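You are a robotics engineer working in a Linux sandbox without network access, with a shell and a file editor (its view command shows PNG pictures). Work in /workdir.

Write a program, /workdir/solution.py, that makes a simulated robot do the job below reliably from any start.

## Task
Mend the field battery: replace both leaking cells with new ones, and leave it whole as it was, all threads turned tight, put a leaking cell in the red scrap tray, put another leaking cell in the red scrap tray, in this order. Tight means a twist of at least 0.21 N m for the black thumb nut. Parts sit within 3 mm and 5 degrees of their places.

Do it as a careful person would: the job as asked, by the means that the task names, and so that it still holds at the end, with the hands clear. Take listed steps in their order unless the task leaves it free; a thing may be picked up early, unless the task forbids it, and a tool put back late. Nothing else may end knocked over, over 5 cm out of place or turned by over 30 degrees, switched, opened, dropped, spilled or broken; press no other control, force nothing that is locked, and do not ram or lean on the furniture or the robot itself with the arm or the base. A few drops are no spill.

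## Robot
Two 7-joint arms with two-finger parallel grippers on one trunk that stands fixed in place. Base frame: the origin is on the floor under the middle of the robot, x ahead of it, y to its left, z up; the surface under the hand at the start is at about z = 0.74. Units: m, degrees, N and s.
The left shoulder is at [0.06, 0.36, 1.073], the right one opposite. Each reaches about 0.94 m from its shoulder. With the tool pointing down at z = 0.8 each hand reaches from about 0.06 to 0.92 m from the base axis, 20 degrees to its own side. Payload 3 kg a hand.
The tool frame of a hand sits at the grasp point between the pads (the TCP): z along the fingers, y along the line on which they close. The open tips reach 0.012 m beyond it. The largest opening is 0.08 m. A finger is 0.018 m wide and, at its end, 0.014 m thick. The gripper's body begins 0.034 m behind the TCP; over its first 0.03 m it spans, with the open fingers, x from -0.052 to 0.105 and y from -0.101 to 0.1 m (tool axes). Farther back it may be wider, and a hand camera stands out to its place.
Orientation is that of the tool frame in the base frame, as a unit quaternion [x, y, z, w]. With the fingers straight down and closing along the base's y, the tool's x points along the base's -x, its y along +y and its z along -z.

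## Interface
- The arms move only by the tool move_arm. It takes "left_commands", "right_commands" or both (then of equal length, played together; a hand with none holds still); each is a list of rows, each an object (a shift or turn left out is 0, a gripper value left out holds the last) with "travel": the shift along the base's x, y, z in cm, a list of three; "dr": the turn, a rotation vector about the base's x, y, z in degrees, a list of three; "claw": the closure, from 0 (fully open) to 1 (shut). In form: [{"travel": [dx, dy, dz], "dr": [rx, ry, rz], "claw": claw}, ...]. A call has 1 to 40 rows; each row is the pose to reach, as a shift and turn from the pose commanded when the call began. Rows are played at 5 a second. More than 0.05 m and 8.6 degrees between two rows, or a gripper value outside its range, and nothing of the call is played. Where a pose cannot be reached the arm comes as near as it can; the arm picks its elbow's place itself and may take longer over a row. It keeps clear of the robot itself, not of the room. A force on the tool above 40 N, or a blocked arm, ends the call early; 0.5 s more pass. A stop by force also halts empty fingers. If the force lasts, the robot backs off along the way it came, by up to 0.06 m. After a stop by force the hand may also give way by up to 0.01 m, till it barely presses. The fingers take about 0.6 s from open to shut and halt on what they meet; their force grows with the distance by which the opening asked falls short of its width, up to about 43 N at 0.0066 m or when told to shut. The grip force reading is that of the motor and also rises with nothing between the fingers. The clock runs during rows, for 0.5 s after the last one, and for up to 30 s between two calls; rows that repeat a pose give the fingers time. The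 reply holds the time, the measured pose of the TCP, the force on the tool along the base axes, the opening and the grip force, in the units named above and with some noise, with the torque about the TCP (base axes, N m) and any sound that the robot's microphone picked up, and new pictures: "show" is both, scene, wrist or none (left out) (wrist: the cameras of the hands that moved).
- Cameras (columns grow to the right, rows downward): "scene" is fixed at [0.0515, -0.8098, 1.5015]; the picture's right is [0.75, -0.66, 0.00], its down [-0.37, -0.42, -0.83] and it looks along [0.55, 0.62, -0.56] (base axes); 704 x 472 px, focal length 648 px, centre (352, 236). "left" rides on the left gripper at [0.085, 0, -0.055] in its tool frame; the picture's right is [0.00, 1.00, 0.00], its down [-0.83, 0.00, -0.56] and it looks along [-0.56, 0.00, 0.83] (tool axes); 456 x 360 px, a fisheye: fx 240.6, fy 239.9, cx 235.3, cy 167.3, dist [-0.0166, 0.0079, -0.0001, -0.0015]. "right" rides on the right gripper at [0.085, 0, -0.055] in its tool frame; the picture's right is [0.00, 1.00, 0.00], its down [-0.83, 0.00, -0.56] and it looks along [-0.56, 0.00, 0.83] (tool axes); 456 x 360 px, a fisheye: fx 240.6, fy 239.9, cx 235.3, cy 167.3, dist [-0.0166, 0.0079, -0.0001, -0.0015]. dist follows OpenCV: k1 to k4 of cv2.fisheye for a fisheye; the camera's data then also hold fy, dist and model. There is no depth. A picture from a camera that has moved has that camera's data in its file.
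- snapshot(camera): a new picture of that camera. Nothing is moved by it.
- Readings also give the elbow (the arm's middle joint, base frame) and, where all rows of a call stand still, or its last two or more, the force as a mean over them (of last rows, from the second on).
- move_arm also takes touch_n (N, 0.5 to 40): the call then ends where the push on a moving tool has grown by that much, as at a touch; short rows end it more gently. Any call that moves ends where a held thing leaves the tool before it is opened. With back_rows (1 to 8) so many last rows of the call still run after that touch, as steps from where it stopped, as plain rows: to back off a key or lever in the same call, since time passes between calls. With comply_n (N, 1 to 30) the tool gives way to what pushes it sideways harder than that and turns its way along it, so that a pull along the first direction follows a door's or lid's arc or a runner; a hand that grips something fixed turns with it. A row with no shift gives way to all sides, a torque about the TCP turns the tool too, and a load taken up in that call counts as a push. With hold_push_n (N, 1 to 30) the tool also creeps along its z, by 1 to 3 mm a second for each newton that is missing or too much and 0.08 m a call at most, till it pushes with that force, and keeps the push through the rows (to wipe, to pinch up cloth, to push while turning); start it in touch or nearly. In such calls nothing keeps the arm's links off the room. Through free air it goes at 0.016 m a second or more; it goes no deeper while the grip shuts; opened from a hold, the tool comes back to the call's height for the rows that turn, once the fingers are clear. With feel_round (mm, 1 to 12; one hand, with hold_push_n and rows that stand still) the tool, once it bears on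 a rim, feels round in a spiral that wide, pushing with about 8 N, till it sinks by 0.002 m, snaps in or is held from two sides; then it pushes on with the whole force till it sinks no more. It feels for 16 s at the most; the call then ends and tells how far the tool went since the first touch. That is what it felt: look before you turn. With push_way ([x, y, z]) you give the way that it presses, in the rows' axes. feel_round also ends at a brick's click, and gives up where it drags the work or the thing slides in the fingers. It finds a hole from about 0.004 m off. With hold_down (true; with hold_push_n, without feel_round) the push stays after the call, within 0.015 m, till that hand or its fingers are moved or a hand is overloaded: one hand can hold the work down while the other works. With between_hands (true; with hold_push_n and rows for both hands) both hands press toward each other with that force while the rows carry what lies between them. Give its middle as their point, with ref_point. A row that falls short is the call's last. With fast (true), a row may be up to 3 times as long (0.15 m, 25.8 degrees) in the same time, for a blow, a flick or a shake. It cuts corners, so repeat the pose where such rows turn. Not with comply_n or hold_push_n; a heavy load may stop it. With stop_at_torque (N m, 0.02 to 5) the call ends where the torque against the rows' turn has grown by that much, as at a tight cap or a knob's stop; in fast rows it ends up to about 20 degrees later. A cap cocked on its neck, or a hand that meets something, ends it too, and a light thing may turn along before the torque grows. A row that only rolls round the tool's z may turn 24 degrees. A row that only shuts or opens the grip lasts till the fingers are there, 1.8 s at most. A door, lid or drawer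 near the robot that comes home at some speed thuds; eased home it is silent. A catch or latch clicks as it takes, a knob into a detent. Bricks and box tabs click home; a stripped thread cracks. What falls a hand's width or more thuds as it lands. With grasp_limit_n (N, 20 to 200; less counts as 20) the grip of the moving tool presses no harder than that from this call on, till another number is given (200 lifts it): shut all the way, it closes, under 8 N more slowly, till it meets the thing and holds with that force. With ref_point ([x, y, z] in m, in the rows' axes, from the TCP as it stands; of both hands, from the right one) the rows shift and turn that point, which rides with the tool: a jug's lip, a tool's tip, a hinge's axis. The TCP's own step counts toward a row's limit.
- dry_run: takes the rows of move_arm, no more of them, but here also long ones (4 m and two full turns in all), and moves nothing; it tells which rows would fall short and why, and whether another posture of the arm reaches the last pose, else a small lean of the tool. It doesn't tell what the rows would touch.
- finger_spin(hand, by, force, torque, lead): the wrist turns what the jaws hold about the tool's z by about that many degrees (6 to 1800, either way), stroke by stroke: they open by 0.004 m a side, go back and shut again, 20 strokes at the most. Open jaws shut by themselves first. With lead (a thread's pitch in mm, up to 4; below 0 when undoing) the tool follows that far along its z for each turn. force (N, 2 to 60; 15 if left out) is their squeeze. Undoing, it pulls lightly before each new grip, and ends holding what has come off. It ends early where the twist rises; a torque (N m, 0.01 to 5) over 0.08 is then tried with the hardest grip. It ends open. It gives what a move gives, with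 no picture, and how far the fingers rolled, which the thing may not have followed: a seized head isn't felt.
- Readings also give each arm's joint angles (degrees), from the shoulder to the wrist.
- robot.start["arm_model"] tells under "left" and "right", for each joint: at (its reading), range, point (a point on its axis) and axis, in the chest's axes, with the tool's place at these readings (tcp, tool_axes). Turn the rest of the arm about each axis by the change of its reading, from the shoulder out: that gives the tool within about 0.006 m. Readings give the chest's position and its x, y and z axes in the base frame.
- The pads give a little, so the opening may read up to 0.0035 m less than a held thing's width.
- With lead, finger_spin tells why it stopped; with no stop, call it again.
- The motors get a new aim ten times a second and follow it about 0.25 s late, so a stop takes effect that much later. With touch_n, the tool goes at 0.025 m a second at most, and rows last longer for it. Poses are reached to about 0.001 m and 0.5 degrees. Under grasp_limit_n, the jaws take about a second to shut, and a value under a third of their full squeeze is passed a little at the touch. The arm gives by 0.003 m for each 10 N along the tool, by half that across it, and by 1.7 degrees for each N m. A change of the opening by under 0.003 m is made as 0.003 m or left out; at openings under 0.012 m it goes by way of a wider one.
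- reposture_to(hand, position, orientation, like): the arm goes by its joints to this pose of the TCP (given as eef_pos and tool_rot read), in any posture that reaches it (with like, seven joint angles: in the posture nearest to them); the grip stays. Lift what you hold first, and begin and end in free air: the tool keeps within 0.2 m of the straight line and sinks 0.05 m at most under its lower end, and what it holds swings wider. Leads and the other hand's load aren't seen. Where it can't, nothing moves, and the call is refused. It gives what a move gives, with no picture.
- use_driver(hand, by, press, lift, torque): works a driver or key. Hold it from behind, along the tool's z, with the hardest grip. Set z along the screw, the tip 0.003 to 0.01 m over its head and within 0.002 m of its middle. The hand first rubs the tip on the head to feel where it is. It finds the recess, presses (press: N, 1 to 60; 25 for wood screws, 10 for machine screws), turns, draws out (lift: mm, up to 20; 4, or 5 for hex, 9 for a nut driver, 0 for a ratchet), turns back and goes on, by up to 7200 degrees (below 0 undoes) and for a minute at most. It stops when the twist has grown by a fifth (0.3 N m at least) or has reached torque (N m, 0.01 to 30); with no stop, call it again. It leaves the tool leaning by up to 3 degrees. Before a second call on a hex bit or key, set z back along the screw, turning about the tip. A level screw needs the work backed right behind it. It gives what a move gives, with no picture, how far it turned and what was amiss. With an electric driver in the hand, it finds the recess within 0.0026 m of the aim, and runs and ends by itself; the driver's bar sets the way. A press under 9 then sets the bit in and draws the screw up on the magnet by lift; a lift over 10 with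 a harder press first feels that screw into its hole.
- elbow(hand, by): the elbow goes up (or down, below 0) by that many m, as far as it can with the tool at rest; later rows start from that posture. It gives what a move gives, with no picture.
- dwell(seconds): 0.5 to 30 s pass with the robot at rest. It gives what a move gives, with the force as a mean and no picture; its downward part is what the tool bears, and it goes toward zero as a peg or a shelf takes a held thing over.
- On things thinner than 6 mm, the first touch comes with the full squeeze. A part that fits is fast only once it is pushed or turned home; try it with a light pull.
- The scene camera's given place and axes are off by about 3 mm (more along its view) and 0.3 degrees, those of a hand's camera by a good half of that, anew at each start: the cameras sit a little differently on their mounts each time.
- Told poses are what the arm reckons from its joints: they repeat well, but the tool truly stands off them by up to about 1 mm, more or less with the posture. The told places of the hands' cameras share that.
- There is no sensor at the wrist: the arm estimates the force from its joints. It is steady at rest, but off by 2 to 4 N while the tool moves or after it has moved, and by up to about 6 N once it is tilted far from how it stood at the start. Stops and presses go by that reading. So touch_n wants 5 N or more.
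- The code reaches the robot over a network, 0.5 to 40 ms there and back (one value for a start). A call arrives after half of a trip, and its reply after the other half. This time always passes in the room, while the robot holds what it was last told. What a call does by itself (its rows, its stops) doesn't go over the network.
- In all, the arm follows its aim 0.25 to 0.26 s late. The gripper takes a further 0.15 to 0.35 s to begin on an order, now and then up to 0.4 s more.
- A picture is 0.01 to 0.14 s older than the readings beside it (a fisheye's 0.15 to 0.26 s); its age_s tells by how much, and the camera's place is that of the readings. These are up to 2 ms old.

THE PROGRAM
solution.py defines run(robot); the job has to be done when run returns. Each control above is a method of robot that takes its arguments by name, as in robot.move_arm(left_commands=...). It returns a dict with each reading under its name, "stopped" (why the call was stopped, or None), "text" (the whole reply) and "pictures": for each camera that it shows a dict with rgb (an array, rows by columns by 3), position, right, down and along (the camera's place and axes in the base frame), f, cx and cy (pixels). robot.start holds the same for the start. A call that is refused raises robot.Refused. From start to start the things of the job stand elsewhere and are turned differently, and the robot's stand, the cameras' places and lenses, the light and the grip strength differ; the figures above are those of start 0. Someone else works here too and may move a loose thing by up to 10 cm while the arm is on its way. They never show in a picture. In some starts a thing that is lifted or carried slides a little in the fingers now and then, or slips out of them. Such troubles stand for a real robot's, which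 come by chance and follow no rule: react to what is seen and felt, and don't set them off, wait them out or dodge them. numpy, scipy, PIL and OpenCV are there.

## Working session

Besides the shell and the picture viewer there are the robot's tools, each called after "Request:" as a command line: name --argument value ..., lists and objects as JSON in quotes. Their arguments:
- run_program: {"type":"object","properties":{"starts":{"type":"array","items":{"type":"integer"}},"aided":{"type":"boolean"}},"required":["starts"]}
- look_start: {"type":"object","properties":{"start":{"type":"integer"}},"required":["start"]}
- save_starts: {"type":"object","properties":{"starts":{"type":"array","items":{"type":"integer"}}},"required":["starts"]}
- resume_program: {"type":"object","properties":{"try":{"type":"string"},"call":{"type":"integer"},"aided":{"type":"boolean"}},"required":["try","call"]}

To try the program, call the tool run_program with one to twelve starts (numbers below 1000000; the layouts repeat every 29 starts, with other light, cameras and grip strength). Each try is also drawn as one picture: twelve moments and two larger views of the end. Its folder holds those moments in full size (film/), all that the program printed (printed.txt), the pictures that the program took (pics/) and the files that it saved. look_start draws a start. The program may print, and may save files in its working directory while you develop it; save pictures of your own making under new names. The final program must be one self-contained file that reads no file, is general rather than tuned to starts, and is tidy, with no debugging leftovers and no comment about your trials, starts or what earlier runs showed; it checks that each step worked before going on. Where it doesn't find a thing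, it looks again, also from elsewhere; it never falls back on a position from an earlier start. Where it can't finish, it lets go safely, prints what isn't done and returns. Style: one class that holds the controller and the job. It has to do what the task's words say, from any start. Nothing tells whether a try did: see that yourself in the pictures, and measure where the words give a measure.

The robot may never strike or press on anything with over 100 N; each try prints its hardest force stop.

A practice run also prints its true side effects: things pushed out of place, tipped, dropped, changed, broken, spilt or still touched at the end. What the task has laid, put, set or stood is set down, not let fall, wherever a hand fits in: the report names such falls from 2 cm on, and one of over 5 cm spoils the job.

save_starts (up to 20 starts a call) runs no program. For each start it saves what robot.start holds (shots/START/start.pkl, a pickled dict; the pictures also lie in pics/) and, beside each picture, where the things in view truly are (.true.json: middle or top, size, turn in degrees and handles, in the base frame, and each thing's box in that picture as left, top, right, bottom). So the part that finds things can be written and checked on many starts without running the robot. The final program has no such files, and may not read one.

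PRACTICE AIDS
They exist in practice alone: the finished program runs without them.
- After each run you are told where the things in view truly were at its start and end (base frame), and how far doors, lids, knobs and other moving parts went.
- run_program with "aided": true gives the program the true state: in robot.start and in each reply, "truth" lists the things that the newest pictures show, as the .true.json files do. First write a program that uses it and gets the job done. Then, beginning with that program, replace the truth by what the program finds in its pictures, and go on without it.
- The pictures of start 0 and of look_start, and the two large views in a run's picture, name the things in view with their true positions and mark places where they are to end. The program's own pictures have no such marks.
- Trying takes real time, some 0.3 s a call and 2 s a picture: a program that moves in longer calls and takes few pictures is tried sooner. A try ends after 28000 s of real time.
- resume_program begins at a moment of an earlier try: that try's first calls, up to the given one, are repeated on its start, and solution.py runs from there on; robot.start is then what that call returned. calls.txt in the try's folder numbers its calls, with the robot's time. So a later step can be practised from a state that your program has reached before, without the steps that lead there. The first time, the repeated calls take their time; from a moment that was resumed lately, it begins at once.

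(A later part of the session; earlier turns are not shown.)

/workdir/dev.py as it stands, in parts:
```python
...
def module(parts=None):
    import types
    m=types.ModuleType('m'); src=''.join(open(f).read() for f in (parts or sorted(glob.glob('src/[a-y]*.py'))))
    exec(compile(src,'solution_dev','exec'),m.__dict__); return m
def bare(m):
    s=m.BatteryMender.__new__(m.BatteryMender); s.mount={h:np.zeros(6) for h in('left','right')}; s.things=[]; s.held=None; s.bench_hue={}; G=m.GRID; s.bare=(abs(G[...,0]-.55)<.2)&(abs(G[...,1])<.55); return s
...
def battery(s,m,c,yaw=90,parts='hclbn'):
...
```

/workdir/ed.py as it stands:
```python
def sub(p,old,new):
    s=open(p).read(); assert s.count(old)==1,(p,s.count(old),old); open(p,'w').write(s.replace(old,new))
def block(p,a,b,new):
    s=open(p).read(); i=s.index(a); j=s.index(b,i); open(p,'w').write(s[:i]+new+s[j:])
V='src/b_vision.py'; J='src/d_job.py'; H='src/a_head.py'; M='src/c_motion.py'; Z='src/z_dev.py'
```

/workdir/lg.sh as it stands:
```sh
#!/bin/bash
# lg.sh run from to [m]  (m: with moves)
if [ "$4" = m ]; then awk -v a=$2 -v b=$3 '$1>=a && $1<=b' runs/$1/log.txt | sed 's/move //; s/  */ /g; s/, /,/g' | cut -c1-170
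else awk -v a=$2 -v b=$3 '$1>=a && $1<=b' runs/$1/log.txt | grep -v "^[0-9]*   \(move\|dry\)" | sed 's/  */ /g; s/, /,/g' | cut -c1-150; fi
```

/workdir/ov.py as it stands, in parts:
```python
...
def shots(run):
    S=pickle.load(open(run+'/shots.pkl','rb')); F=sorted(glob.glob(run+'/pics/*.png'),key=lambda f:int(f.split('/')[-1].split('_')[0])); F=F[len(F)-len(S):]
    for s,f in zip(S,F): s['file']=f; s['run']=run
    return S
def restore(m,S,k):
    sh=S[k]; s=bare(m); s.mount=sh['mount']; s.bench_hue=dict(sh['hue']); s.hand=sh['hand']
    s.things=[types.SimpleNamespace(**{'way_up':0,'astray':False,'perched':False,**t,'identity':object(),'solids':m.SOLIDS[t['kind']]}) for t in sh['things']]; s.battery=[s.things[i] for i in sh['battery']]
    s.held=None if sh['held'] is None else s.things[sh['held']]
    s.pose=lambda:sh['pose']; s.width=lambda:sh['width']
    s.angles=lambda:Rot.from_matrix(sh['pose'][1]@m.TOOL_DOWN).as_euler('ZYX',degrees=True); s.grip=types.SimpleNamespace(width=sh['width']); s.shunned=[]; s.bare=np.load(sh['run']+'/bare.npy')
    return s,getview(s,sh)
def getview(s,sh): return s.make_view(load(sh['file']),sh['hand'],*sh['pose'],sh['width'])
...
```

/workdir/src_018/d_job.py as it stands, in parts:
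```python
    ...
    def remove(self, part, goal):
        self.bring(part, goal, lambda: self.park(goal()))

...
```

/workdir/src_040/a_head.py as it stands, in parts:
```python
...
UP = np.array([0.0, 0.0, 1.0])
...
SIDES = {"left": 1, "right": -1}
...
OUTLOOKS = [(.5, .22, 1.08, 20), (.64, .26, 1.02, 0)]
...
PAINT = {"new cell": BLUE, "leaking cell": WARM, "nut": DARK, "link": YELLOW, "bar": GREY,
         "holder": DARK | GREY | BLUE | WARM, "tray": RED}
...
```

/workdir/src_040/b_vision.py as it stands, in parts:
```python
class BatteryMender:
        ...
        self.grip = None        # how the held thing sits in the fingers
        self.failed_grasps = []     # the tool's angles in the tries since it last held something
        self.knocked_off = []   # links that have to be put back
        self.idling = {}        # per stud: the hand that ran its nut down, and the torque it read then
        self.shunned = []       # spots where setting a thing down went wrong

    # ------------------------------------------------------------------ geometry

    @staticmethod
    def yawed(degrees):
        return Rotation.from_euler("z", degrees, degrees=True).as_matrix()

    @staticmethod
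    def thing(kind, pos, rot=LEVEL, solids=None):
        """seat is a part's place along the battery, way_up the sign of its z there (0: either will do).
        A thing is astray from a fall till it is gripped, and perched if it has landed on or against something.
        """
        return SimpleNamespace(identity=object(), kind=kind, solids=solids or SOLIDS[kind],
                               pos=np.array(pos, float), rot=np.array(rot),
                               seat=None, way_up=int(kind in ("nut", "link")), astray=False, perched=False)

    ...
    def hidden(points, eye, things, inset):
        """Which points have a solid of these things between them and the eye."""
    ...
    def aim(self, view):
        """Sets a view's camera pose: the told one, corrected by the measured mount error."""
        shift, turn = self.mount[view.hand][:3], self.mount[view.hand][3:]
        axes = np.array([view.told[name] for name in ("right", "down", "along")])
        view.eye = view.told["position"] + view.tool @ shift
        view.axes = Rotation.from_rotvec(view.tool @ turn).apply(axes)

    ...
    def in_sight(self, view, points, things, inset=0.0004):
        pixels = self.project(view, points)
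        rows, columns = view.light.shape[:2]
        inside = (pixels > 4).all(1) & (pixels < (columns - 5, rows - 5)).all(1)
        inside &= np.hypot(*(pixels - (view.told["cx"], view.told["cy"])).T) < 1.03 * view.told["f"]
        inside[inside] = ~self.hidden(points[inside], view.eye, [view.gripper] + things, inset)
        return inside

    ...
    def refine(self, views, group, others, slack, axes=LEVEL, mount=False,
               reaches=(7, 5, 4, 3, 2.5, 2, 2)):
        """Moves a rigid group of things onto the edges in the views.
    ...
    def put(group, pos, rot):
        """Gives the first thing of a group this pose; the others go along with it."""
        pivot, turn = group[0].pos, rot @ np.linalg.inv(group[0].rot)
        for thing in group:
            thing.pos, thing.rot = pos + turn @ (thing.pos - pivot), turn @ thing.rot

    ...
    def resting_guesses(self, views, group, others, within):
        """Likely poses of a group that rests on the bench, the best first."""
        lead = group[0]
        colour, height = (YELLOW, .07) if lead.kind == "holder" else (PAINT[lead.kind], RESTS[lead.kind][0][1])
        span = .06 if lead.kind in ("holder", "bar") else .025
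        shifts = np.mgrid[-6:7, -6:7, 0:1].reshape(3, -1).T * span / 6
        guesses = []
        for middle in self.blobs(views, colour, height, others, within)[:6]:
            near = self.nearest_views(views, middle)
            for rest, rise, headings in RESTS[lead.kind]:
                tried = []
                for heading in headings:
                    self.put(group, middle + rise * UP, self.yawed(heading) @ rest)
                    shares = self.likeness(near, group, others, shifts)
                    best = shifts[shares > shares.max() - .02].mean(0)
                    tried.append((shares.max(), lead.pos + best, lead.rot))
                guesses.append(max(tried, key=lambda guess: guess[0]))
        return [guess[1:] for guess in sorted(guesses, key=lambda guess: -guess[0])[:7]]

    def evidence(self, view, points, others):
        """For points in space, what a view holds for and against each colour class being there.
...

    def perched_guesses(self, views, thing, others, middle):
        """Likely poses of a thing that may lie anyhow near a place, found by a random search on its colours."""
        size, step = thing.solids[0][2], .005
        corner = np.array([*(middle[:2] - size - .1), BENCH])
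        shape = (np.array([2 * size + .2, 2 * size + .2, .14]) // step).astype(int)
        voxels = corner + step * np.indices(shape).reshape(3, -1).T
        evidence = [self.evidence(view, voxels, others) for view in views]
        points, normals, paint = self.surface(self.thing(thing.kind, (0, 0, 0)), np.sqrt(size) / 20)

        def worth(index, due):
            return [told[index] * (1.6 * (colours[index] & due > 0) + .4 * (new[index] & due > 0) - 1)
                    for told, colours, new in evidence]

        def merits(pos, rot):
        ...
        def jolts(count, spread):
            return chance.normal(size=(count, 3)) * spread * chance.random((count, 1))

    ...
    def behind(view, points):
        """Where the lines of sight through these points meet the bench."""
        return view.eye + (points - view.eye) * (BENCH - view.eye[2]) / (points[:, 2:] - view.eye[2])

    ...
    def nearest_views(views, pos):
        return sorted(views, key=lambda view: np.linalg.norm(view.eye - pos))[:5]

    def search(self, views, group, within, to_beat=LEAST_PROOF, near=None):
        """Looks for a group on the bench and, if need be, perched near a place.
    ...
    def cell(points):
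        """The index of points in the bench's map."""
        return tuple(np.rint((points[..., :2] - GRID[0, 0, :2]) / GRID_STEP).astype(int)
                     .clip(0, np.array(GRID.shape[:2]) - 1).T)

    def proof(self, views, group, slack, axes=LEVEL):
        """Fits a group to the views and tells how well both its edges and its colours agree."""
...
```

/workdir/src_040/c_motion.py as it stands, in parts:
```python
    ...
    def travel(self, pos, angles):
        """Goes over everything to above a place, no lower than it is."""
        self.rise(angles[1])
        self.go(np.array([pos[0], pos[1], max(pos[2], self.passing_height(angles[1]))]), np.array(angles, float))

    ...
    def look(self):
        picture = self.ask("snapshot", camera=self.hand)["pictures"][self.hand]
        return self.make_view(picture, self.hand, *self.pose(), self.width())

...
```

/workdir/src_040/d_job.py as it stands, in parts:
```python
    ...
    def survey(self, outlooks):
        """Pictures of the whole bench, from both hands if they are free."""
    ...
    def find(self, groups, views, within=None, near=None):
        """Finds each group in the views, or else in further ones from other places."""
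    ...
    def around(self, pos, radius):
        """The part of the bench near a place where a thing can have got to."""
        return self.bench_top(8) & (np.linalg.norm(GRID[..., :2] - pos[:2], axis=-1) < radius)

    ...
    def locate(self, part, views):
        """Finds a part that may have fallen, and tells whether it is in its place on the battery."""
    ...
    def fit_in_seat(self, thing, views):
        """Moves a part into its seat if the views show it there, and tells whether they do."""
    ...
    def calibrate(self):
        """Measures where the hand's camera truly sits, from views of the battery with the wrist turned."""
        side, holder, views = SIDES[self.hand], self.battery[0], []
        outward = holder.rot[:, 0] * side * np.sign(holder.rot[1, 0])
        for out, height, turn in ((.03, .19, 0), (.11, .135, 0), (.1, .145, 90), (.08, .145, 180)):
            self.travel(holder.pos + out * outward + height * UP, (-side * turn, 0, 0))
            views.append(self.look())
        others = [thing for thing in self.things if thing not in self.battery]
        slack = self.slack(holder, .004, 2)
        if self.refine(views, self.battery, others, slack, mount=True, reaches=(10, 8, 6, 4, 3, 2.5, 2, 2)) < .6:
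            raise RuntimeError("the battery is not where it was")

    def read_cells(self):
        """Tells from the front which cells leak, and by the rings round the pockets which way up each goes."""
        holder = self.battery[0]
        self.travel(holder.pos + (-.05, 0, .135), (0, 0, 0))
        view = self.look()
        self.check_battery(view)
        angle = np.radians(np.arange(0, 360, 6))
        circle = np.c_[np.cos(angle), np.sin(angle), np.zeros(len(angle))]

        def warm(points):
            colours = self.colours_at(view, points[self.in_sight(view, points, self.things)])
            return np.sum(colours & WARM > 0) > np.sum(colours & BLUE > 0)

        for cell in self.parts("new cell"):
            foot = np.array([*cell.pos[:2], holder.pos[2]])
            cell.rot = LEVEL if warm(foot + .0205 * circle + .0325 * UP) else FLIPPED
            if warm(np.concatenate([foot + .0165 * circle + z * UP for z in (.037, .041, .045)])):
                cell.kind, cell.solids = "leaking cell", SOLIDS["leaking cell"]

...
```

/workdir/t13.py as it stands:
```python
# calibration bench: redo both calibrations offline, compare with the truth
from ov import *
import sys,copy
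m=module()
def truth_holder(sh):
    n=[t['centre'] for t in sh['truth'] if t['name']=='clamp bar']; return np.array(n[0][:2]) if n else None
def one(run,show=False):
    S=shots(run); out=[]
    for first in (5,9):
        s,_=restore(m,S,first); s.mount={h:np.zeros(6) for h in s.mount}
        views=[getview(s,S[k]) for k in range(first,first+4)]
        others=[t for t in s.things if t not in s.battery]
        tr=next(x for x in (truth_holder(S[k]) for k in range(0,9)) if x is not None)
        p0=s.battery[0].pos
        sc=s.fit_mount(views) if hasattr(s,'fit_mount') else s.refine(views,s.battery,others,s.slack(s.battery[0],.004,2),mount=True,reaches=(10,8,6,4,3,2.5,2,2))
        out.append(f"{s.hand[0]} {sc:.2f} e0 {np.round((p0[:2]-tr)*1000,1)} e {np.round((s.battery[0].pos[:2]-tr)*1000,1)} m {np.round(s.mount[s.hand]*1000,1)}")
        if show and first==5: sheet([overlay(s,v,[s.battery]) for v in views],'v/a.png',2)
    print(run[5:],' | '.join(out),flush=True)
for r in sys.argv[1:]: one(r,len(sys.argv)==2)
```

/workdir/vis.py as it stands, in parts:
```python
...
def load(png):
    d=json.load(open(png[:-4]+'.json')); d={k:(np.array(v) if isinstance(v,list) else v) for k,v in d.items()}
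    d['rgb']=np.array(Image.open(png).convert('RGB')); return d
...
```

View /workdir/v/a.png

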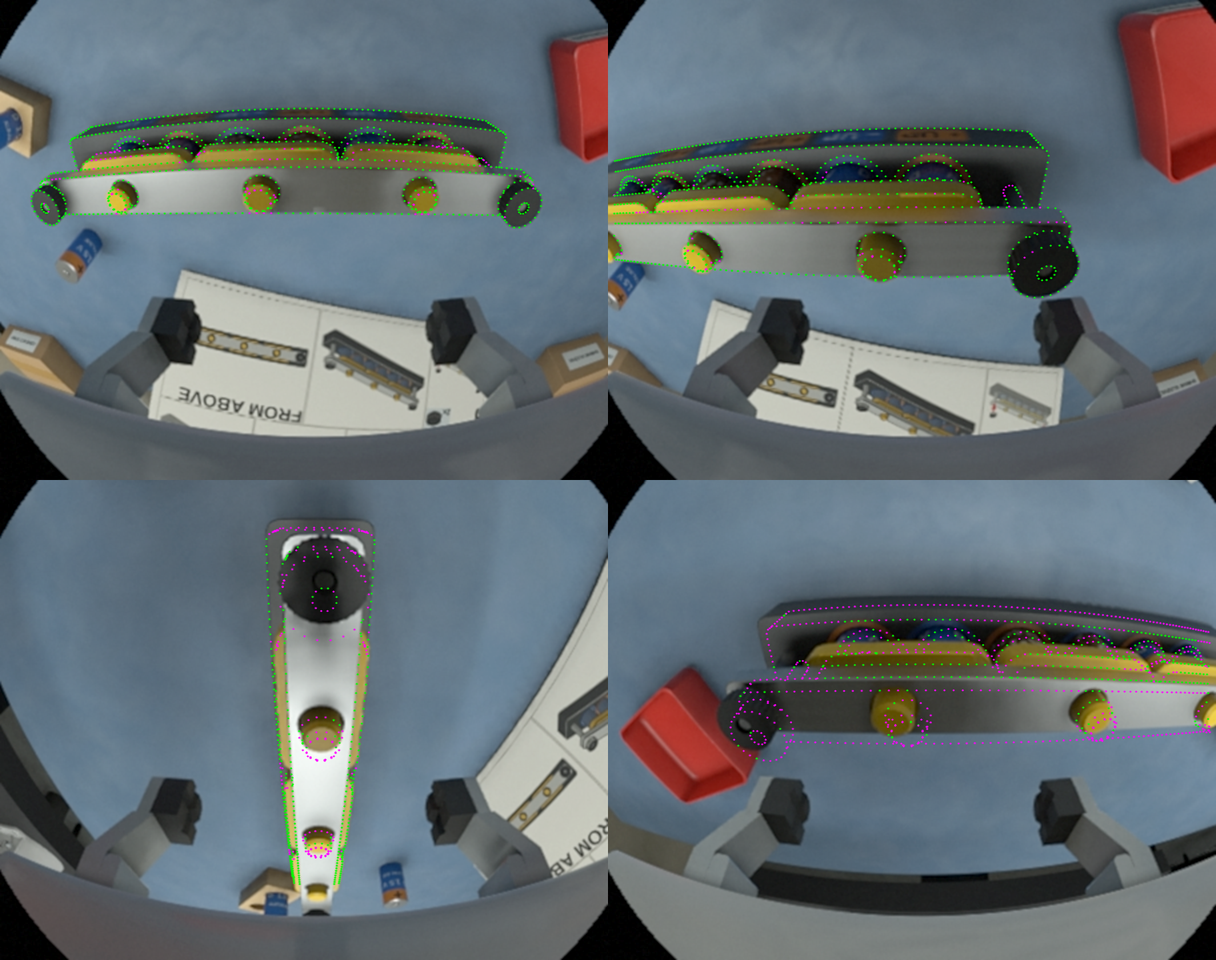

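```bash
cd /workdir && python3 - <<'EOF'
from ed import *
block(J, '''        others = [thing for thing in self.things if thing not in self.battery]
        slack = self.slack(holder, .004, 2)''', "    def read_cells", '''        if self.fit_mount(views) < .75:
            raise RuntimeError("the battery is not where it was")

    def fit_mount(self, views):
        """Fits the camera's place and the battery together, from several first guesses. Tells how well."""
        holder, others = self.battery[0], [thing for thing in self.things if thing not in self.battery]
        pos, rot, fits = holder.pos, holder.rot, []
        for x, y in product((0, -.003, .003), repeat=2):
            self.mount[self.hand] = np.array([x, y, 0, 0, 0, 0], float)
            self.put(self.battery, pos + views[0].tool @ (x, y, 0) / 2, rot)
            for view in views:
                self.aim(view)
            share = self.refine(views, self.battery, others, self.slack(holder, .004, 2), mount=True,
                                reaches=(12, 10, 8, 6, 4, 3, 2.5, 2, 2))
            fits.append((share, self.mount[self.hand], holder.pos, holder.rot))
        share, self.mount[self.hand], *pose = max(fits, key=lambda fit: fit[0])
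        self.put(self.battery, *pose)
        self.fits = fits
        return share

''')
EOF
sed -i 's|        if show and first==5|        if hasattr(s,"fits"): out[-1]+=" "+" ".join(str(round(100*f[0])) for f in s.fits)\n&|' t13.py; time python3 t13.py runs/041_start3[6-8] runs/036_start2[56] runs/024_start1[56] | sed 's/  */ /g; s/e0 \[[^]]*\]//g' | cut -c1-230
```

```text
041_start36 l 0.87  e [0.1 0.5] m [1. 2. 1.4 3.7 3.6 1.2] 87 87 87 66 65 71 87 87 87 | r 0.92  e [-0.1 -0.1] m [ 0.9 -0.3 -0.4 -0.2 2.8 -4.3] 92 92 92 92 92 92 92 92 92
041_start37 l 0.89  e [ 0.4 -0.7] m [-2.8 0.2 -1.3 2.3 4. 1.1] 89 71 65 89 89 89 66 70 65 | r 0.90  e [ 0. -0.4] m [0.2 0.4 2.2 0.4 3.5 1.8] 90 90 90 90 90 90 90 90 90
041_start38 l 0.86  e [0.3 0.4] m [-0.2 0.9 1.8 5.3 3.7 6. ] 86 86 86 86 86 68 86 85 86 | r 0.88  e [ 0.7 -0.1] m [ 1.8 -1.4 -3.9 -0.4 6.9 3. ] 87 87 88 88 87 87 87 87 87
036_start25 l 0.89  e [1. 1.9] m [ 0.4 -0.8 -0.6 2.4 3.1 7. ] 89 89 89 89 89 89 89 89 89 | r 0.89  e [-0.2 0.4] m [ 0.4 -2. 0.2 2.2 2.7 -5.5] 89 89 89 89 89 89 89 89 89
036_start26 l 0.89  e [0.5 0.8] m [-1.1 0.6 1.2 6.9 1.9 -2.6] 89 88 89 89 89 88 89 89 89 | r 0.83  e [-0.5 0.3] m [-2.9 0.2 2.3 1.1 0.5 -8.1] 83 83 83 83 83 83 83 83 83
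024_start15 l 0.91  e [-0.2 -0.3] m [-0.6 1.5 1.9 0.1 2.2 3.5] 91 91 91 91 68 91 91 91 91 | r 0.87  e [-0.2 0. ] m [-0.5 1.1 0.8 -1.3 5.2 5.7] 87 87 87 87 87 87 87 87 87
024_start16 l 0.89  e [1. 1.] m [ 1.1 0.4 -5.1 -0.3 0.6 1.6] 89 89 88 88 88 89 72 72 68 | r 0.91  e [ 0.5 -0.6] m [-1.5 0.2 0.4 -1.3 2.6 3.4] 90 90 91 90 90 90 90 90 90
real	2m29.202s
user	2m29.147s
sys	0m0.220s
```

```bash
cd /workdir && python3 - <<'EOF'
from ed import *
sub(V if False else J, "        self.fits = fits\n", "")
block(J, "        side, holder, views = SIDES[self.hand], self.battery[0], []", "    def fit_mount", '''        side, holder = SIDES[self.hand], self.battery[0]
        for _ in range(3):
            outward, views = holder.rot[:, 0] * side * np.sign(holder.rot[1, 0]), []
            for out, height, turn in ((.03, .19, 0), (.11, .135, 0), (.1, .145, 90), (.08, .145, 180)):
                self.travel(holder.pos + out * outward + height * UP, (-side * turn, 0, 0))
                views.append(self.look())
            if self.fit_mount(views) > .65:
                return
            self.mount[self.hand] = np.zeros(6)
            self.find([self.battery], self.survey(OUTLOOKS))
        raise RuntimeError(f"the {self.hand} camera's pictures do not agree with each other")

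''')
EOF
./lg.sh 041_start34 615 646 | grep -v "fit \(leak\|nut\|bar\|tray\|link\)" | cut -c1-140; cat t10.py | head -30
```

```text
615 look #147
617 look #148
619 look #149
621 look #150
621 search new cell False 0.09 PERCHED [0.6822,-0.0712,0.8275] up -1.00 err [-6.8,5.8,34.5] tilt 164 2.9s
621 !! recover: the new cell is nowhere to be seen
621 recover new cell [right] t1027.8
626 look #151
629 look #152
632 look #153
635 look #154
638 look #155
640 look #156
644 look #157
646 look #158
646 fit holder 0.77 at [0.6826,-0.0494,0.74] h90.2 up 1.0 moved [0.1,-0.3,0.0] 
646 fit new cell 0.81 at [0.6806,-0.4944,0.7699] h0.0 up 1.0 moved [-1.2,-0.4,-1.6] err [-0.4,0.6,-0.1] tilt 0
646 fit new cell 0.18 at [0.6822,-0.0727,0.7769] h90.2 up -1.0 moved [-0.4,-0.3,-1.4] err [-6.8,4.3,-16.1] tilt 164
646 seated new cell False err [-6.8,5.8,34.5] tilt 164
646 search new cell False 0.05 PERCHED [0.6822,-0.0712,0.8275] up -1.00 err [-6.8,5.8,34.5] tilt 164 2.5s
# python3 t10.py RUN kind first last : perched search on those shots
from ov import *
import time
m=module(); run=sys.argv[1]; S=shots(run); a,b=int(sys.argv[3]),int(sys.argv[4])
s,_=restore(m,S,b); V=[getview(s,S[k]) for k in range(a,b+1)]
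t=[t for t in s.things if t.kind==sys.argv[2] and (t.astray or len(sys.argv)>5)][0]
others=[o for o in s.things if o is not t]
N={"new cell": "blue dry cell", "leaking cell": "leaking cell", "nut": "black thumb nut", "link": "yellow cell link","bar": "clamp bar"}
T=[x for k in range(a,b+1) for x in S[k]['truth'] if x['name']==N[t.kind] and 'centre' in x]
T=[x for x in T if all(np.linalg.norm(o.pos+o.rot[:,2]*.0115*(o.kind=='link')-x['centre'])>.008 for o in others if o.kind==t.kind)]
print('lost at',t.pos.round(3),'truth',[(x['centre'],x['tilt']) for x in T[:1]])
t0=time.time(); near=t.pos; W=s.nearest_views(V,near); G=s.perched_guesses(W,t,others,near); print(time.time()-t0)
t.perched=True; R=[]
for p,r in G:
    t.pos,t.rot=p,r; q=s.proof(W,[t],s.slack(t,.006,8)); R.append((q,t.pos,t.rot))
    print(p.round(3),r[:,2].round(2),'->',round(q,2),t.pos.round(4),t.rot[:,2].round(2))
if R: _,t.pos,t.rot=max(R,key=lambda x:x[0])
sheet([cv2.resize(overlay(s,v,[[t]],others),None,fx=.5,fy=.5,interpolation=cv2.INTER_AREA) for v in W[:3]],'v/a.png',3)
```

```bash
cd /workdir && python3 t10.py runs/041_start34 "new cell" 151 158; python3 ov.py runs/041_start34 v/b.png 2 1.3 151r 151c 152r 152c
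```

```text
lost at [ 0.682 -0.071  0.828] truth [([0.689, -0.077, 0.793], 164)]
1.4040615558624268
```

View /workdir/v/b.png

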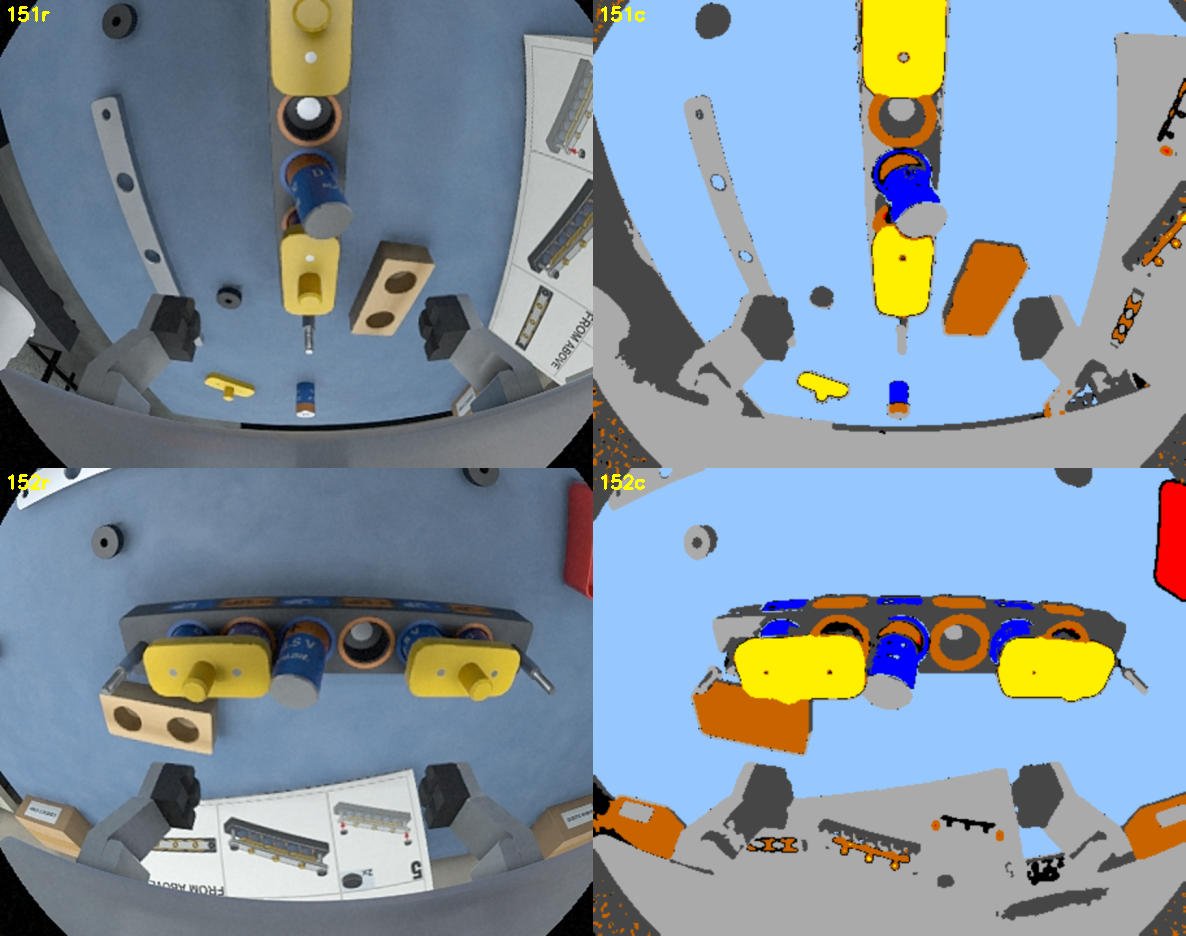

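```bash
cd /workdir && cat > t14.py <<'EOF'
from ov import *
import time,inspect,textwrap
m=module(); run=sys.argv[1]; S=shots(run); a,b=int(sys.argv[3]),int(sys.argv[4])
s,_=restore(m,S,b); V=[getview(s,S[k]) for k in range(a,b+1)]
t=[t for t in s.things if t.kind==sys.argv[2] and t.astray][0]
others=[o for o in s.things if o is not t]
src=open('src/b_vision.py').read(); i=src.index('    def perched_guesses'); j=src.index('    @staticmethod\n    def behind')
f=textwrap.dedent(src[i:j]).replace("    return [guess[1:] for","    return merits,climbers,pos,votes,evidence\n    [guess[1:] for"); exec(f,m.__dict__)
W=s.nearest_views(V,t.pos); merits,C,pos,votes,ev=m.perched_guesses(s,W,t,others,t.pos)
print([(round(c[0],2),c[1].round(3).tolist(),c[2][:,2].round(2).tolist()) for c in sorted(C,key=lambda c:-c[0])[:6]])
tr=np.array(eval(sys.argv[5])); R=Rot.random(3000,random_state=1).as_matrix(); M=merits(np.tile(tr,(3000,1)),R); k=M.argmax(); print('true',M[k],R[k][:,2].round(2), 'starts near',(np.linalg.norm(pos-tr,axis=1)<.015).mean(),votes.max())
t.pos,t.rot,t.perched=tr,R[k],True; print(s.proof(W,[t],s.slack(t,.006,8)),t.pos,t.rot[:,2])
for e,v in zip(ev,W): print(v.eye.round(2),e[0].mean().round(2))
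EOF
python3 t14.py runs/041_start34 "new cell" 151 158 "[0.689, -0.077, 0.793]"
```

```text
[(np.float64(0.21), [0.687, -0.013, 0.758], [-0.09, -0.53, 0.85]), (np.float64(0.2), [0.676, -0.017, 0.764], [-0.03, -0.49, 0.87]), (np.float64(0.14), [0.688, 0.002, 0.759], [-0.0, 0.63, -0.78]), (np.float64(0.13), [0.684, -0.002, 0.757], [-0.02, 0.58, -0.81]), (np.float64(0.12), [0.68, -0.002, 0.759], [0.04, 0.62, -0.78]), (np.float64(0.12), [0.688, -0.002, 0.756], [0.04, 0.56, -0.83])]
true 0.17222358287862422 [-0.2   0.16 -0.97] starts near 0.0 0.3972578752248166
0.6867400768179651 [ 0.68730497 -0.07663641  0.79244902] [-0.23546967  0.15641296 -0.95921271]
[ 0.79 -0.07  0.98] 0.81
[0.68 0.03 0.98] 0.79
[ 0.68 -0.18  0.98] 0.84
[ 0.58 -0.07  0.99] 0.76
[ 0.56 -0.26  1.08] 0.85
```

```bash
cd /workdir && cat >> t14.py <<'EOF'
for v in W:
    P=tr+np.array([[0,0,0],[0,0,.01],[0,0,.02]]); print(s.evidence(v,P,others), s.in_sight(v,P,[]), [(o.kind,o.pos.round(3)) for o in others if s.hidden(P,v.eye,[o],.001).any()], s.bare[s.cell(s.behind(v,P))])
EOF
python3 t14.py runs/041_start34 "new cell" 151 158 "[0.689, -0.077, 0.793]" | tail -5
```

```text
(array([ True,  True,  True]), array([4, 4, 4], dtype=uint8), array([0, 0, 0], dtype=uint8)) [ True  True  True] [] [ True  True  True]
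(array([ True,  True,  True]), array([2, 2, 4], dtype=uint8), array([0, 0, 0], dtype=uint8)) [ True  True  True] [] [False False False]
(array([ True,  True,  True]), array([4, 4, 4], dtype=uint8), array([0, 0, 0], dtype=uint8)) [ True  True  True] [] [False False False]
(array([ True,  True,  True]), array([2, 2, 4], dtype=uint8), array([0, 0, 4], dtype=uint8)) [ True  True  True] [] [ True  True  True]
(array([ True,  True,  True]), array([2, 1, 4], dtype=uint8), array([0, 1, 0], dtype=uint8)) [ True  True  True] [] [False  True  True]
```

```bash
cd /workdir && cat > t15.py <<'EOF'
# bench for locate(): every recovery in the given runs.  python3 t15.py list | python3 t15.py run [perched|all] [part]
from ov import *
import sys,time
m=module()
N={"new cell": "blue dry cell", "leaking cell": "leaking cell", "nut": "black thumb nut", "link": "yellow cell link","bar": "clamp bar"}
def cen(o): return o.pos+o.rot[:,2]*.0115*(o.kind=='link')
def case(run,a,b):
    S=shots(run); s,_=restore(m,S,b); return S,s
if sys.argv[1]=='list':
    C=[]
    for run in sorted(glob.glob('runs/02[2-5]_start*')+glob.glob('runs/03[6]_start*')+glob.glob('runs/04[1-9]_start*')):
        try: L=open(run+'/log.txt').read().split('\n'); S=shots(run)
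        except Exception: continue
        for i,l in enumerate(L):
            w=l.split()
            if len(w)>2 and w[1]=='recover':
                looks=[]
                for x in L[i+1:]:
                    if ' look #' in x: looks.append(int(x.split('#')[1]))
                    elif not (' move ' in x or ' dry ' in x): break
                if len(looks)<6: continue
                kind=next(k for k in N if l.split('recover ')[1].startswith(k))
                try: s,_=restore(m,S,looks[-1])
                except Exception as e: continue
                ts=[k for k,t in enumerate(s.things) if t.kind==kind and t.astray]
                if len(ts)!=1: continue
                t=s.things[ts[0]]
                T=[x for k in looks[::-1] for x in S[k]['truth'] or [] if x['name']==N[kind] and 'centre' in x and all(np.linalg.norm(cen(o)-x['centre'])>.012 for o in s.things if o.kind==kind and o is not t)]
                if not T or T[0]['centre'][2]<.7: continue
                c,tilt=T[0]['centre'],T[0]['tilt']
                if any(r==run and np.linalg.norm(np.array(c)-c2)<.003 for r,_,_,_,_,c2,_,_ in C): continue
                plain=c[2]<{'bar':.757,'nut':.757,'link':.762}.get(kind,.7725) and min(abs(tilt-x) for x in (0,90,180)+((120,149) if kind=='link' else ()))<3
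                C.append((run,kind,ts[0],looks[0],looks[-1],c,tilt,plain))
    pickle.dump(C,open('cases.pkl','wb')); print(len(C),sum(not c[-1] for c in C))
else:
    C=pickle.load(open('cases.pkl','rb')); C=[c for c in C if sys.argv[2]=='all' or c[-1]==(sys.argv[2]=='plain')]
    if len(sys.argv)>3: C=C[int(sys.argv[3])::2]
    bad=0;t0=time.time()
    for run,kind,k,a,b,c,tilt,plain in C:
        S,s=case(run,a,b); V=[getview(s,S[j]) for j in range(a,b+1)]; t=s.things[k]; s.held=None
        if t in s.battery: s.battery.remove(t)
        s.things.remove(t); s.proof(s.nearest_views(V,s.battery[0].pos),s.battery,s.slack(s.battery[0],.003,3)); s.things.append(t)
        seated=s.fit_in_seat(t,V); ok=seated or s.search(V,[t],s.around(t.pos,.6),near=t.pos)
        e=np.linalg.norm(cen(t)-c)*1000; p=s.proof(s.nearest_views(V,t.pos),[t],np.zeros(6)); tl=np.degrees(np.arccos(np.clip(t.rot[2,2],-1,1)))
        dt=abs(tl-tilt) if kind in('nut','link','new cell') else min(abs(tl-tilt),abs(180-tl-tilt))
        good=ok and e<5 and dt<12; bad+=not good
        if not good or 'v' in sys.argv[2:]: print(run[5:],kind,a,b,c,tilt,'seated'*seated,ok,f'e{e:.0f} tilt {tl:.0f} p{p:.2f}',flush=True)
    print(len(C),'bad',bad,round(time.time()-t0))
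EOF
python3 t15.py list; (python3 t15.py run perched 0 > /tmp/a.txt & python3 t15.py run perched 1 > /tmp/b.txt; wait; cat /tmp/a.txt /tmp/b.txt)
```

```text
91 24
041_start32 bar 50 57 [0.529, -0.036, 0.782] 2  True e19 tilt 3 p0.65
041_start34 new cell 119 126 [0.689, -0.077, 0.793] 164  False e36 tilt 180 p0.05
041_start37 new cell 64 71 [0.683, 0.027, 0.778] 0  False e79 tilt 0 p0.01
041_start37 link 201 208 [0.687, 0.01, 0.819] 0  True e9 tilt 1 p0.52
12 bad 4 56
041_start37 new cell 98 105 [0.691, 0.036, 0.794] 19  False e27 tilt 0 p0.08
12 bad 1 37
```

```bash
cd /workdir && python3 - <<'EOF'
from ed import *
block(V, "        votes = ndimage.gaussian_filter(sum(worth(slice(None), PAINT", "    @staticmethod\n    def behind", '''        votes = sum(sum(worth(slice(None), due)) for due in (PAINT[thing.kind], np.bitwise_or.reduce(paint)))
        odds = np.maximum(ndimage.gaussian_filter(votes.reshape(shape), 1.2), .01).ravel() ** 4
        pos = voxels[chance.choice(len(voxels), 5000, p=odds / odds.sum())]
        rot = thing.rot @ Rotation.from_rotvec(jolts(5000, 3 * leverage)).as_matrix()
        promise, climbers = merits(pos, rot), []
        for _ in range(16):
            start = promise.argmax()
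            best = merits(pos[[start]], rot[[start]])[0], pos[start], rot[start]
            promise[np.linalg.norm(pos - pos[start], axis=1) < .02] -= .04      # to spread the climbs out
            promise[start] = -np.inf
            for spread in np.geomspace(.8, .06, 12):
                at = best[1] + jolts(70, spread * np.array([size / 2 + .008, .015, .015])) @ best[2].T
                turned = best[2] @ Rotation.from_rotvec(jolts(70, spread * leverage)).as_matrix()
                best = max(best, *zip(merits(at, turned), at, turned), key=lambda guess: guess[0])
            climbers.append(best)
        return [guess[1:] for guess in sorted(climbers, key=lambda guess: -guess[0])[:10] if guess[0] > .1]

''')
EOF
(python3 t15.py run all 0 > /tmp/a.txt & python3 t15.py run all 1 > /tmp/b.txt; wait; cat /tmp/a.txt /tmp/b.txt)
```

```text
024_start15 new cell 46 53 [0.779, -0.125, 0.77] 0  True e57 tilt 90 p0.58
041_start35 nut 16 23 [0.415, -0.097, 0.748] 180  False e182 tilt 0 p0.06
041_start37 new cell 64 71 [0.683, 0.027, 0.778] 0  True e50 tilt 171 p0.39
041_start37 new cell 162 169 [0.763, 0.258, 0.77] 0  False e29 tilt 0 p0.02
46 bad 4 172
025_start20 new cell 123 130 [0.585, 0.074, 0.778] 0  True e48 tilt 177 p0.66
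025_start24 leaking cell 58 65 [0.685, -0.023, 0.778] 180  True e45 tilt 12 p0.73
036_start28 new cell 52 59 [0.69, 0.063, 0.757] 90  True e134 tilt 173 p0.79
041_start32 bar 50 57 [0.529, -0.036, 0.782] 2  True e18 tilt 5 p0.65
041_start37 nut 21 28 [0.579, 0.099, 0.748] 0  True e5 tilt 0 p0.39
041_start37 new cell 98 105 [0.691, 0.036, 0.794] 19  True e6 tilt 18 p0.45
041_start37 link 201 208 [0.687, 0.01, 0.819] 0  True e9 tilt 1 p0.52
45 bad 7 191
```

```bash
cd /workdir; ls; wc -l src/*.py; cat build.sh; diff -r src src_040 | head -150
```

```text
__pycache__
att.py
base.py
build.sh
cases.pkl
crop.py
dev.py
dr.py
ed.py
exp1.py
lg.sh
mkres.py
mont.py
nat.py
nz.py
nz2.py
ov.py
pics
runs
shots
sm.py
solution.py
src
src_018
src_022
src_025
src_040
start0
t1.py
t10.py
t11.py
t12.py
t13.py
t14.py
t15.py
t2.py
t3.py
t4.py
t5.py
t6.py
t7.py
t8.py
t9.py
tq.py
v
vis.py
x_drop.py
x_exp.py
x_exp_link.py
x_nut.py
x_probe.py
x_res.py
x_tq.py
  116 src/a_head.py
  477 src/b_vision.py
  325 src/c_motion.py
  620 src/d_job.py
  119 src/z_dev.py
 1657 total
#!/bin/bash
cd /workdir; cat src/[a-y]*.py > solution.py
if [ "$1" = dev ]; then cat src/z_dev.py $2 >> solution.py; fi
python3 -m py_compile solution.py && wc -l solution.py
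diff -r src/b_vision.py src_040/b_vision.py
392,393c392,393
<         votes = sum(sum(worth(slice(None), due)) for due in (PAINT[thing.kind], np.bitwise_or.reduce(paint)))
<         odds = np.maximum(ndimage.gaussian_filter(votes.reshape(shape), 1.2), .01).ravel() ** 4
---
>         votes = ndimage.gaussian_filter(sum(worth(slice(None), PAINT[thing.kind])).reshape(shape), 1.2)
>         odds = np.maximum(votes, .01).ravel() ** 4
396,398c396,397
<         promise, climbers = merits(pos, rot), []
<         for _ in range(16):
<             start = promise.argmax()
---
>         climbers = []
>         for start in np.argsort(-merits(pos, rot))[:16]:
400,401d398
<             promise[np.linalg.norm(pos - pos[start], axis=1) < .02] -= .04      # to spread the climbs out
<             promise[start] = -np.inf
407c404
<         return [guess[1:] for guess in sorted(climbers, key=lambda guess: -guess[0])[:10] if guess[0] > .1]
---
>         return [guess[1:] for guess in sorted(climbers, key=lambda guess: -guess[0])[:8] if guess[0] > .25]
diff -r src/d_job.py src_040/d_job.py
499,525c499,507
<         side, holder = SIDES[self.hand], self.battery[0]
<         for _ in range(3):
<             outward, views = holder.rot[:, 0] * side * np.sign(holder.rot[1, 0]), []
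<             for out, height, turn in ((.03, .19, 0), (.11, .135, 0), (.1, .145, 90), (.08, .145, 180)):
<                 self.travel(holder.pos + out * outward + height * UP, (-side * turn, 0, 0))
<                 views.append(self.look())
<             if self.fit_mount(views) > .65:
<                 return
<             self.mount[self.hand] = np.zeros(6)
<             self.find([self.battery], self.survey(OUTLOOKS))
<         raise RuntimeError(f"the {self.hand} camera's pictures do not agree with each other")
< 
<     def fit_mount(self, views):
<         """Fits the camera's place and the battery together, from several first guesses. Tells how well."""
<         holder, others = self.battery[0], [thing for thing in self.things if thing not in self.battery]
<         pos, rot, fits = holder.pos, holder.rot, []
<         for x, y in product((0, -.003, .003), repeat=2):
<             self.mount[self.hand] = np.array([x, y, 0, 0, 0, 0], float)
<             self.put(self.battery, pos + views[0].tool @ (x, y, 0) / 2, rot)
<             for view in views:
<                 self.aim(view)
<             share = self.refine(views, self.battery, others, self.slack(holder, .004, 2), mount=True,
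<                                 reaches=(12, 10, 8, 6, 4, 3, 2.5, 2, 2))
<             fits.append((share, self.mount[self.hand], holder.pos, holder.rot))
<         share, self.mount[self.hand], *pose = max(fits, key=lambda fit: fit[0])
<         self.put(self.battery, *pose)
<         return share
---
>         side, holder, views = SIDES[self.hand], self.battery[0], []
>         outward = holder.rot[:, 0] * side * np.sign(holder.rot[1, 0])
>         for out, height, turn in ((.03, .19, 0), (.11, .135, 0), (.1, .145, 90), (.08, .145, 180)):
>             self.travel(holder.pos + out * outward + height * UP, (-side * turn, 0, 0))
>             views.append(self.look())
>         others = [thing for thing in self.things if thing not in self.battery]
>         slack = self.slack(holder, .004, 2)
>         if self.refine(views, self.battery, others, slack, mount=True, reaches=(10, 8, 6, 4, 3, 2.5, 2, 2)) < .6:
>             raise RuntimeError("the battery is not where it was")
```

```bash
cd /workdir; cat src/a_head.py
```

```text
"""Mends the field battery: swaps its two leaking cells for new ones and scraps them."""
from itertools import product
from types import SimpleNamespace

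import cv2
import numpy as np
from scipy import ndimage
from scipy.spatial import cKDTree
from scipy.spatial.transform import Rotation

BENCH = 0.74
UP = np.array([0.0, 0.0, 1.0])
LEVEL = np.eye(3)
FLIPPED = np.diag([1.0, -1.0, -1.0])
ON_SIDE = np.array([[1.0, 0.0, 0.0], [0.0, 0.0, -1.0], [0.0, 1.0, 0.0]])
ON_PEG_AND_SIDE = Rotation.from_euler("x", 120, degrees=True).as_matrix()
ON_PEG_AND_END = Rotation.from_euler("y", 149, degrees=True).as_matrix()
TOOL_DOWN = np.diag([-1.0, 1.0, -1.0])
SIDES = {"left": 1, "right": -1}

# A solid is an upright prism in its thing's own frame:
# (x, y, half length, half width, corner radius, bottom, top). A cell's z points to its plus end.
STUDS = (-.16, .16)
LINKS = (-.092, 0, .092)
POCKETS = (-.115, -.069, -.023, .023, .069, .115)
BAND = 0.0117           # where a new cell's orange band begins
PEG = 0.017             # width of the peg on a link
PLATE = 0.0126          # thickness of a link
CAN = (0, 0, .0154, .0154, .0154, -.031, .0292)
SOLIDS = {
    "new cell": [(0, 0, .0167, .0167, .0167, *ends) for ends in ((-.0296, BAND), (BAND, .0279))] + [CAN],
    "leaking cell": [(0, 0, .0167, .0167, .0167, -.0296, .0279), CAN],
    "nut": [(0, 0, .0145, .0145, .0145, -.002, .0075), (0, 0, .009, .009, .009, -.0075, -.002)],
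    "link": [(0, 0, .0452, .0212, .0125, -.0063, .0063),
             (0, 0, .0085, .0085, .0085, .0065, .027),
             (0, 0, .0067, .0067, .0067, .029, .0295)],
    "bar": [(0, 0, .175, .0149, .007, -.0058, .0058)],
    "holder": [(0, 0, .18, .028, .006, .003, .0324)]
              + [(x, 0, .004, .004, .004, .032, .094) for x in STUDS]
              + [(x, 0, .003, .003, .003, .094, .098) for x in STUDS],
    "tray": [(0, 0, .065, .055, .008, -.019, .02)],
}
# A mark is a circle on a face: (x, z, radius, the side it faces).
MARKS = {
    "nut": [(0, side * .0075, .004, side) for side in (-1, 1)],
    "link": [(x, .0065, .003, 1) for x in (-.023, .023)],
    "bar": [(x, side * .006, radius, side) for side in (-1, 1)
            for radius, places in ((.0055, STUDS), (.0103, LINKS)) for x in places],
    "holder": [(x, .0324, radius, 1) for x in POCKETS for radius in (.0185, .0225)],
}
# The ways a thing can lie on the bench: (orientation, height of its origin, headings to try).
ANY_WAY, HALF_WAY = range(0, 360, 15), range(0, 180, 10)
RESTS = {
    "new cell": [(LEVEL, .033, [0]), (FLIPPED, .033, [0]), (ON_SIDE, .0165, ANY_WAY)],
    "leaking cell": [(LEVEL, .0305, [0]), (FLIPPED, .0305, [0]), (ON_SIDE, .0165, HALF_WAY)],
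    "nut": [(LEVEL, .0075, [0]), (FLIPPED, .0075, [0]), (ON_SIDE, .0148, ANY_WAY)],
    "link": [(LEVEL, .0065, HALF_WAY), (ON_SIDE, .021, ANY_WAY),
             (ON_PEG_AND_SIDE, .0215, ANY_WAY), (ON_PEG_AND_END, .0287, ANY_WAY)],
    "bar": [(LEVEL, .006, range(0, 180, 3))],
    "holder": [(LEVEL, 0, range(0, 180, 4))],
    "tray": [(LEVEL, .02, HALF_WAY)],
}
# Per part: its width in the fingers, how far above its origin they take it, the height of its
# origin when seated, how far it sinks from where it can first catch on its way there, the tilt
# from which it still rights itself, and the pinches for when it lies on its side:
# (how far along its axis, yaw from that axis, width).
CELL = SimpleNamespace(width=.0328, grasp=.022, seat=.0383, sink=.024, rights=20,
                       lying=[(along, 0, .0328) for along in (-.014, 0, .014)] + [(0, 90, .0605)])
PARTS = {
    "new cell": CELL,
    "leaking cell": CELL,
    "link": SimpleNamespace(width=.0418, grasp=.007, seat=.0675, sink=.013, rights=65, lying=[(.019, 0, PEG)]),
    "bar": SimpleNamespace(width=.0298, grasp=.0082, seat=.08, sink=.024, rights=55, lying=[(0, 90, .012)]),
    "nut": SimpleNamespace(width=.0293, grasp=.0065, seat=.101, sink=.0045, rights=45, lying=[(.003, 0, .0293)]),
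}
# How the aim of the bar is varied from try to try: (along the battery, across it, degrees).
NUDGES = np.array([(0, 0, 0), (1, 0, 0), (-1, 0, 0), (0, 0, 1), (0, 0, -1), (0, 1, 0), (0, -1, 0)]) * (.0012, .001, .35)
NUT_HOME = 0.0935       # height of a nut that bears on the bar
THREAD_PITCH = 0.00125
STROKE = 260            # degrees that the wrist turns a nut in one go
TIGHT = 0.3             # N m; leaves a margin over the 0.21 asked for
TRAY_FLOOR = -0.016     # from the tray's origin

SHOULDER = np.array([.06, .36])
REACH = 0.8
SAFE_HEIGHT = BENCH + 0.12      # all on the bench that has to be passed over is lower
WRIST_MIDDLE = {"left": -70, "right": 70}       # the yaw in the middle of each wrist's range
# However the arm is bent, its wrist stays in a cylinder round the tool's z: (radius, where it begins).
WRIST = (.16, -.155)
# What of the hand comes lowest as it pitches, in the tool frame: the wrist, the body, then the fingertips.
GRIPPER_CORNERS = np.array([(-WRIST[0], 0, WRIST[1]), (WRIST[0], 0, WRIST[1]),
                            (-.054, 0, -.036), (.092, 0, -.032), (.107, 0, -.048),
                            (-.009, 0, .0125), (.009, 0, .0125)])
# Boxes round one half of the gripper's body, its bracket and its camera: (least corner, greatest corner).
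GRIPPER_BODY = [[(-.024, -1, -1), (.024, .102, -.034)], [(-.034, -1, -1), (.034, .102, -.047)],
                [(-.054, -1, -1), (.06, .028, -.043)], [(.06, -1, -1), (.106, .035, -.035)]]
OPEN = 0.08
FULL_GRIP = 200
MOST_ROWS = 40
# Where a hand looks over the bench from: (x, y to its own side, z, pitch).
OUTLOOKS = [(.5, .22, 1.08, 20), (.64, .26, 1.02, 0)]
MORE_OUTLOOKS = [(.42, .02, 1.04, 20), (.73, .08, .98, 0), (.7, .42, .98, 0), (.48, .5, 1.04, 20)]

# Colour classes of a pixel, as bits.
BARE, BLUE, GREY, DARK, WARM, YELLOW, RED = (1 << bit for bit in range(7))
PAINT = {"new cell": BLUE, "leaking cell": WARM, "nut": DARK, "link": YELLOW, "bar": GREY,
         "holder": DARK | GREY | BLUE | WARM, "tray": RED}
LEAST_PROOF, SURE_PROOF, GOOD_PROOF = 0.3, 0.5, 0.7
PERCHED_DOUBT = 0.08    # a pose that is free in every way has to fit better by this much

# The bench is mapped on this grid of points.
GRID_STEP = 0.008
GRID = np.stack(np.meshgrid(np.arange(.16, 1.05, GRID_STEP), np.arange(-.8, .8, GRID_STEP), BENCH,
                            indexing="ij"), -1)[:, :, 0]
```

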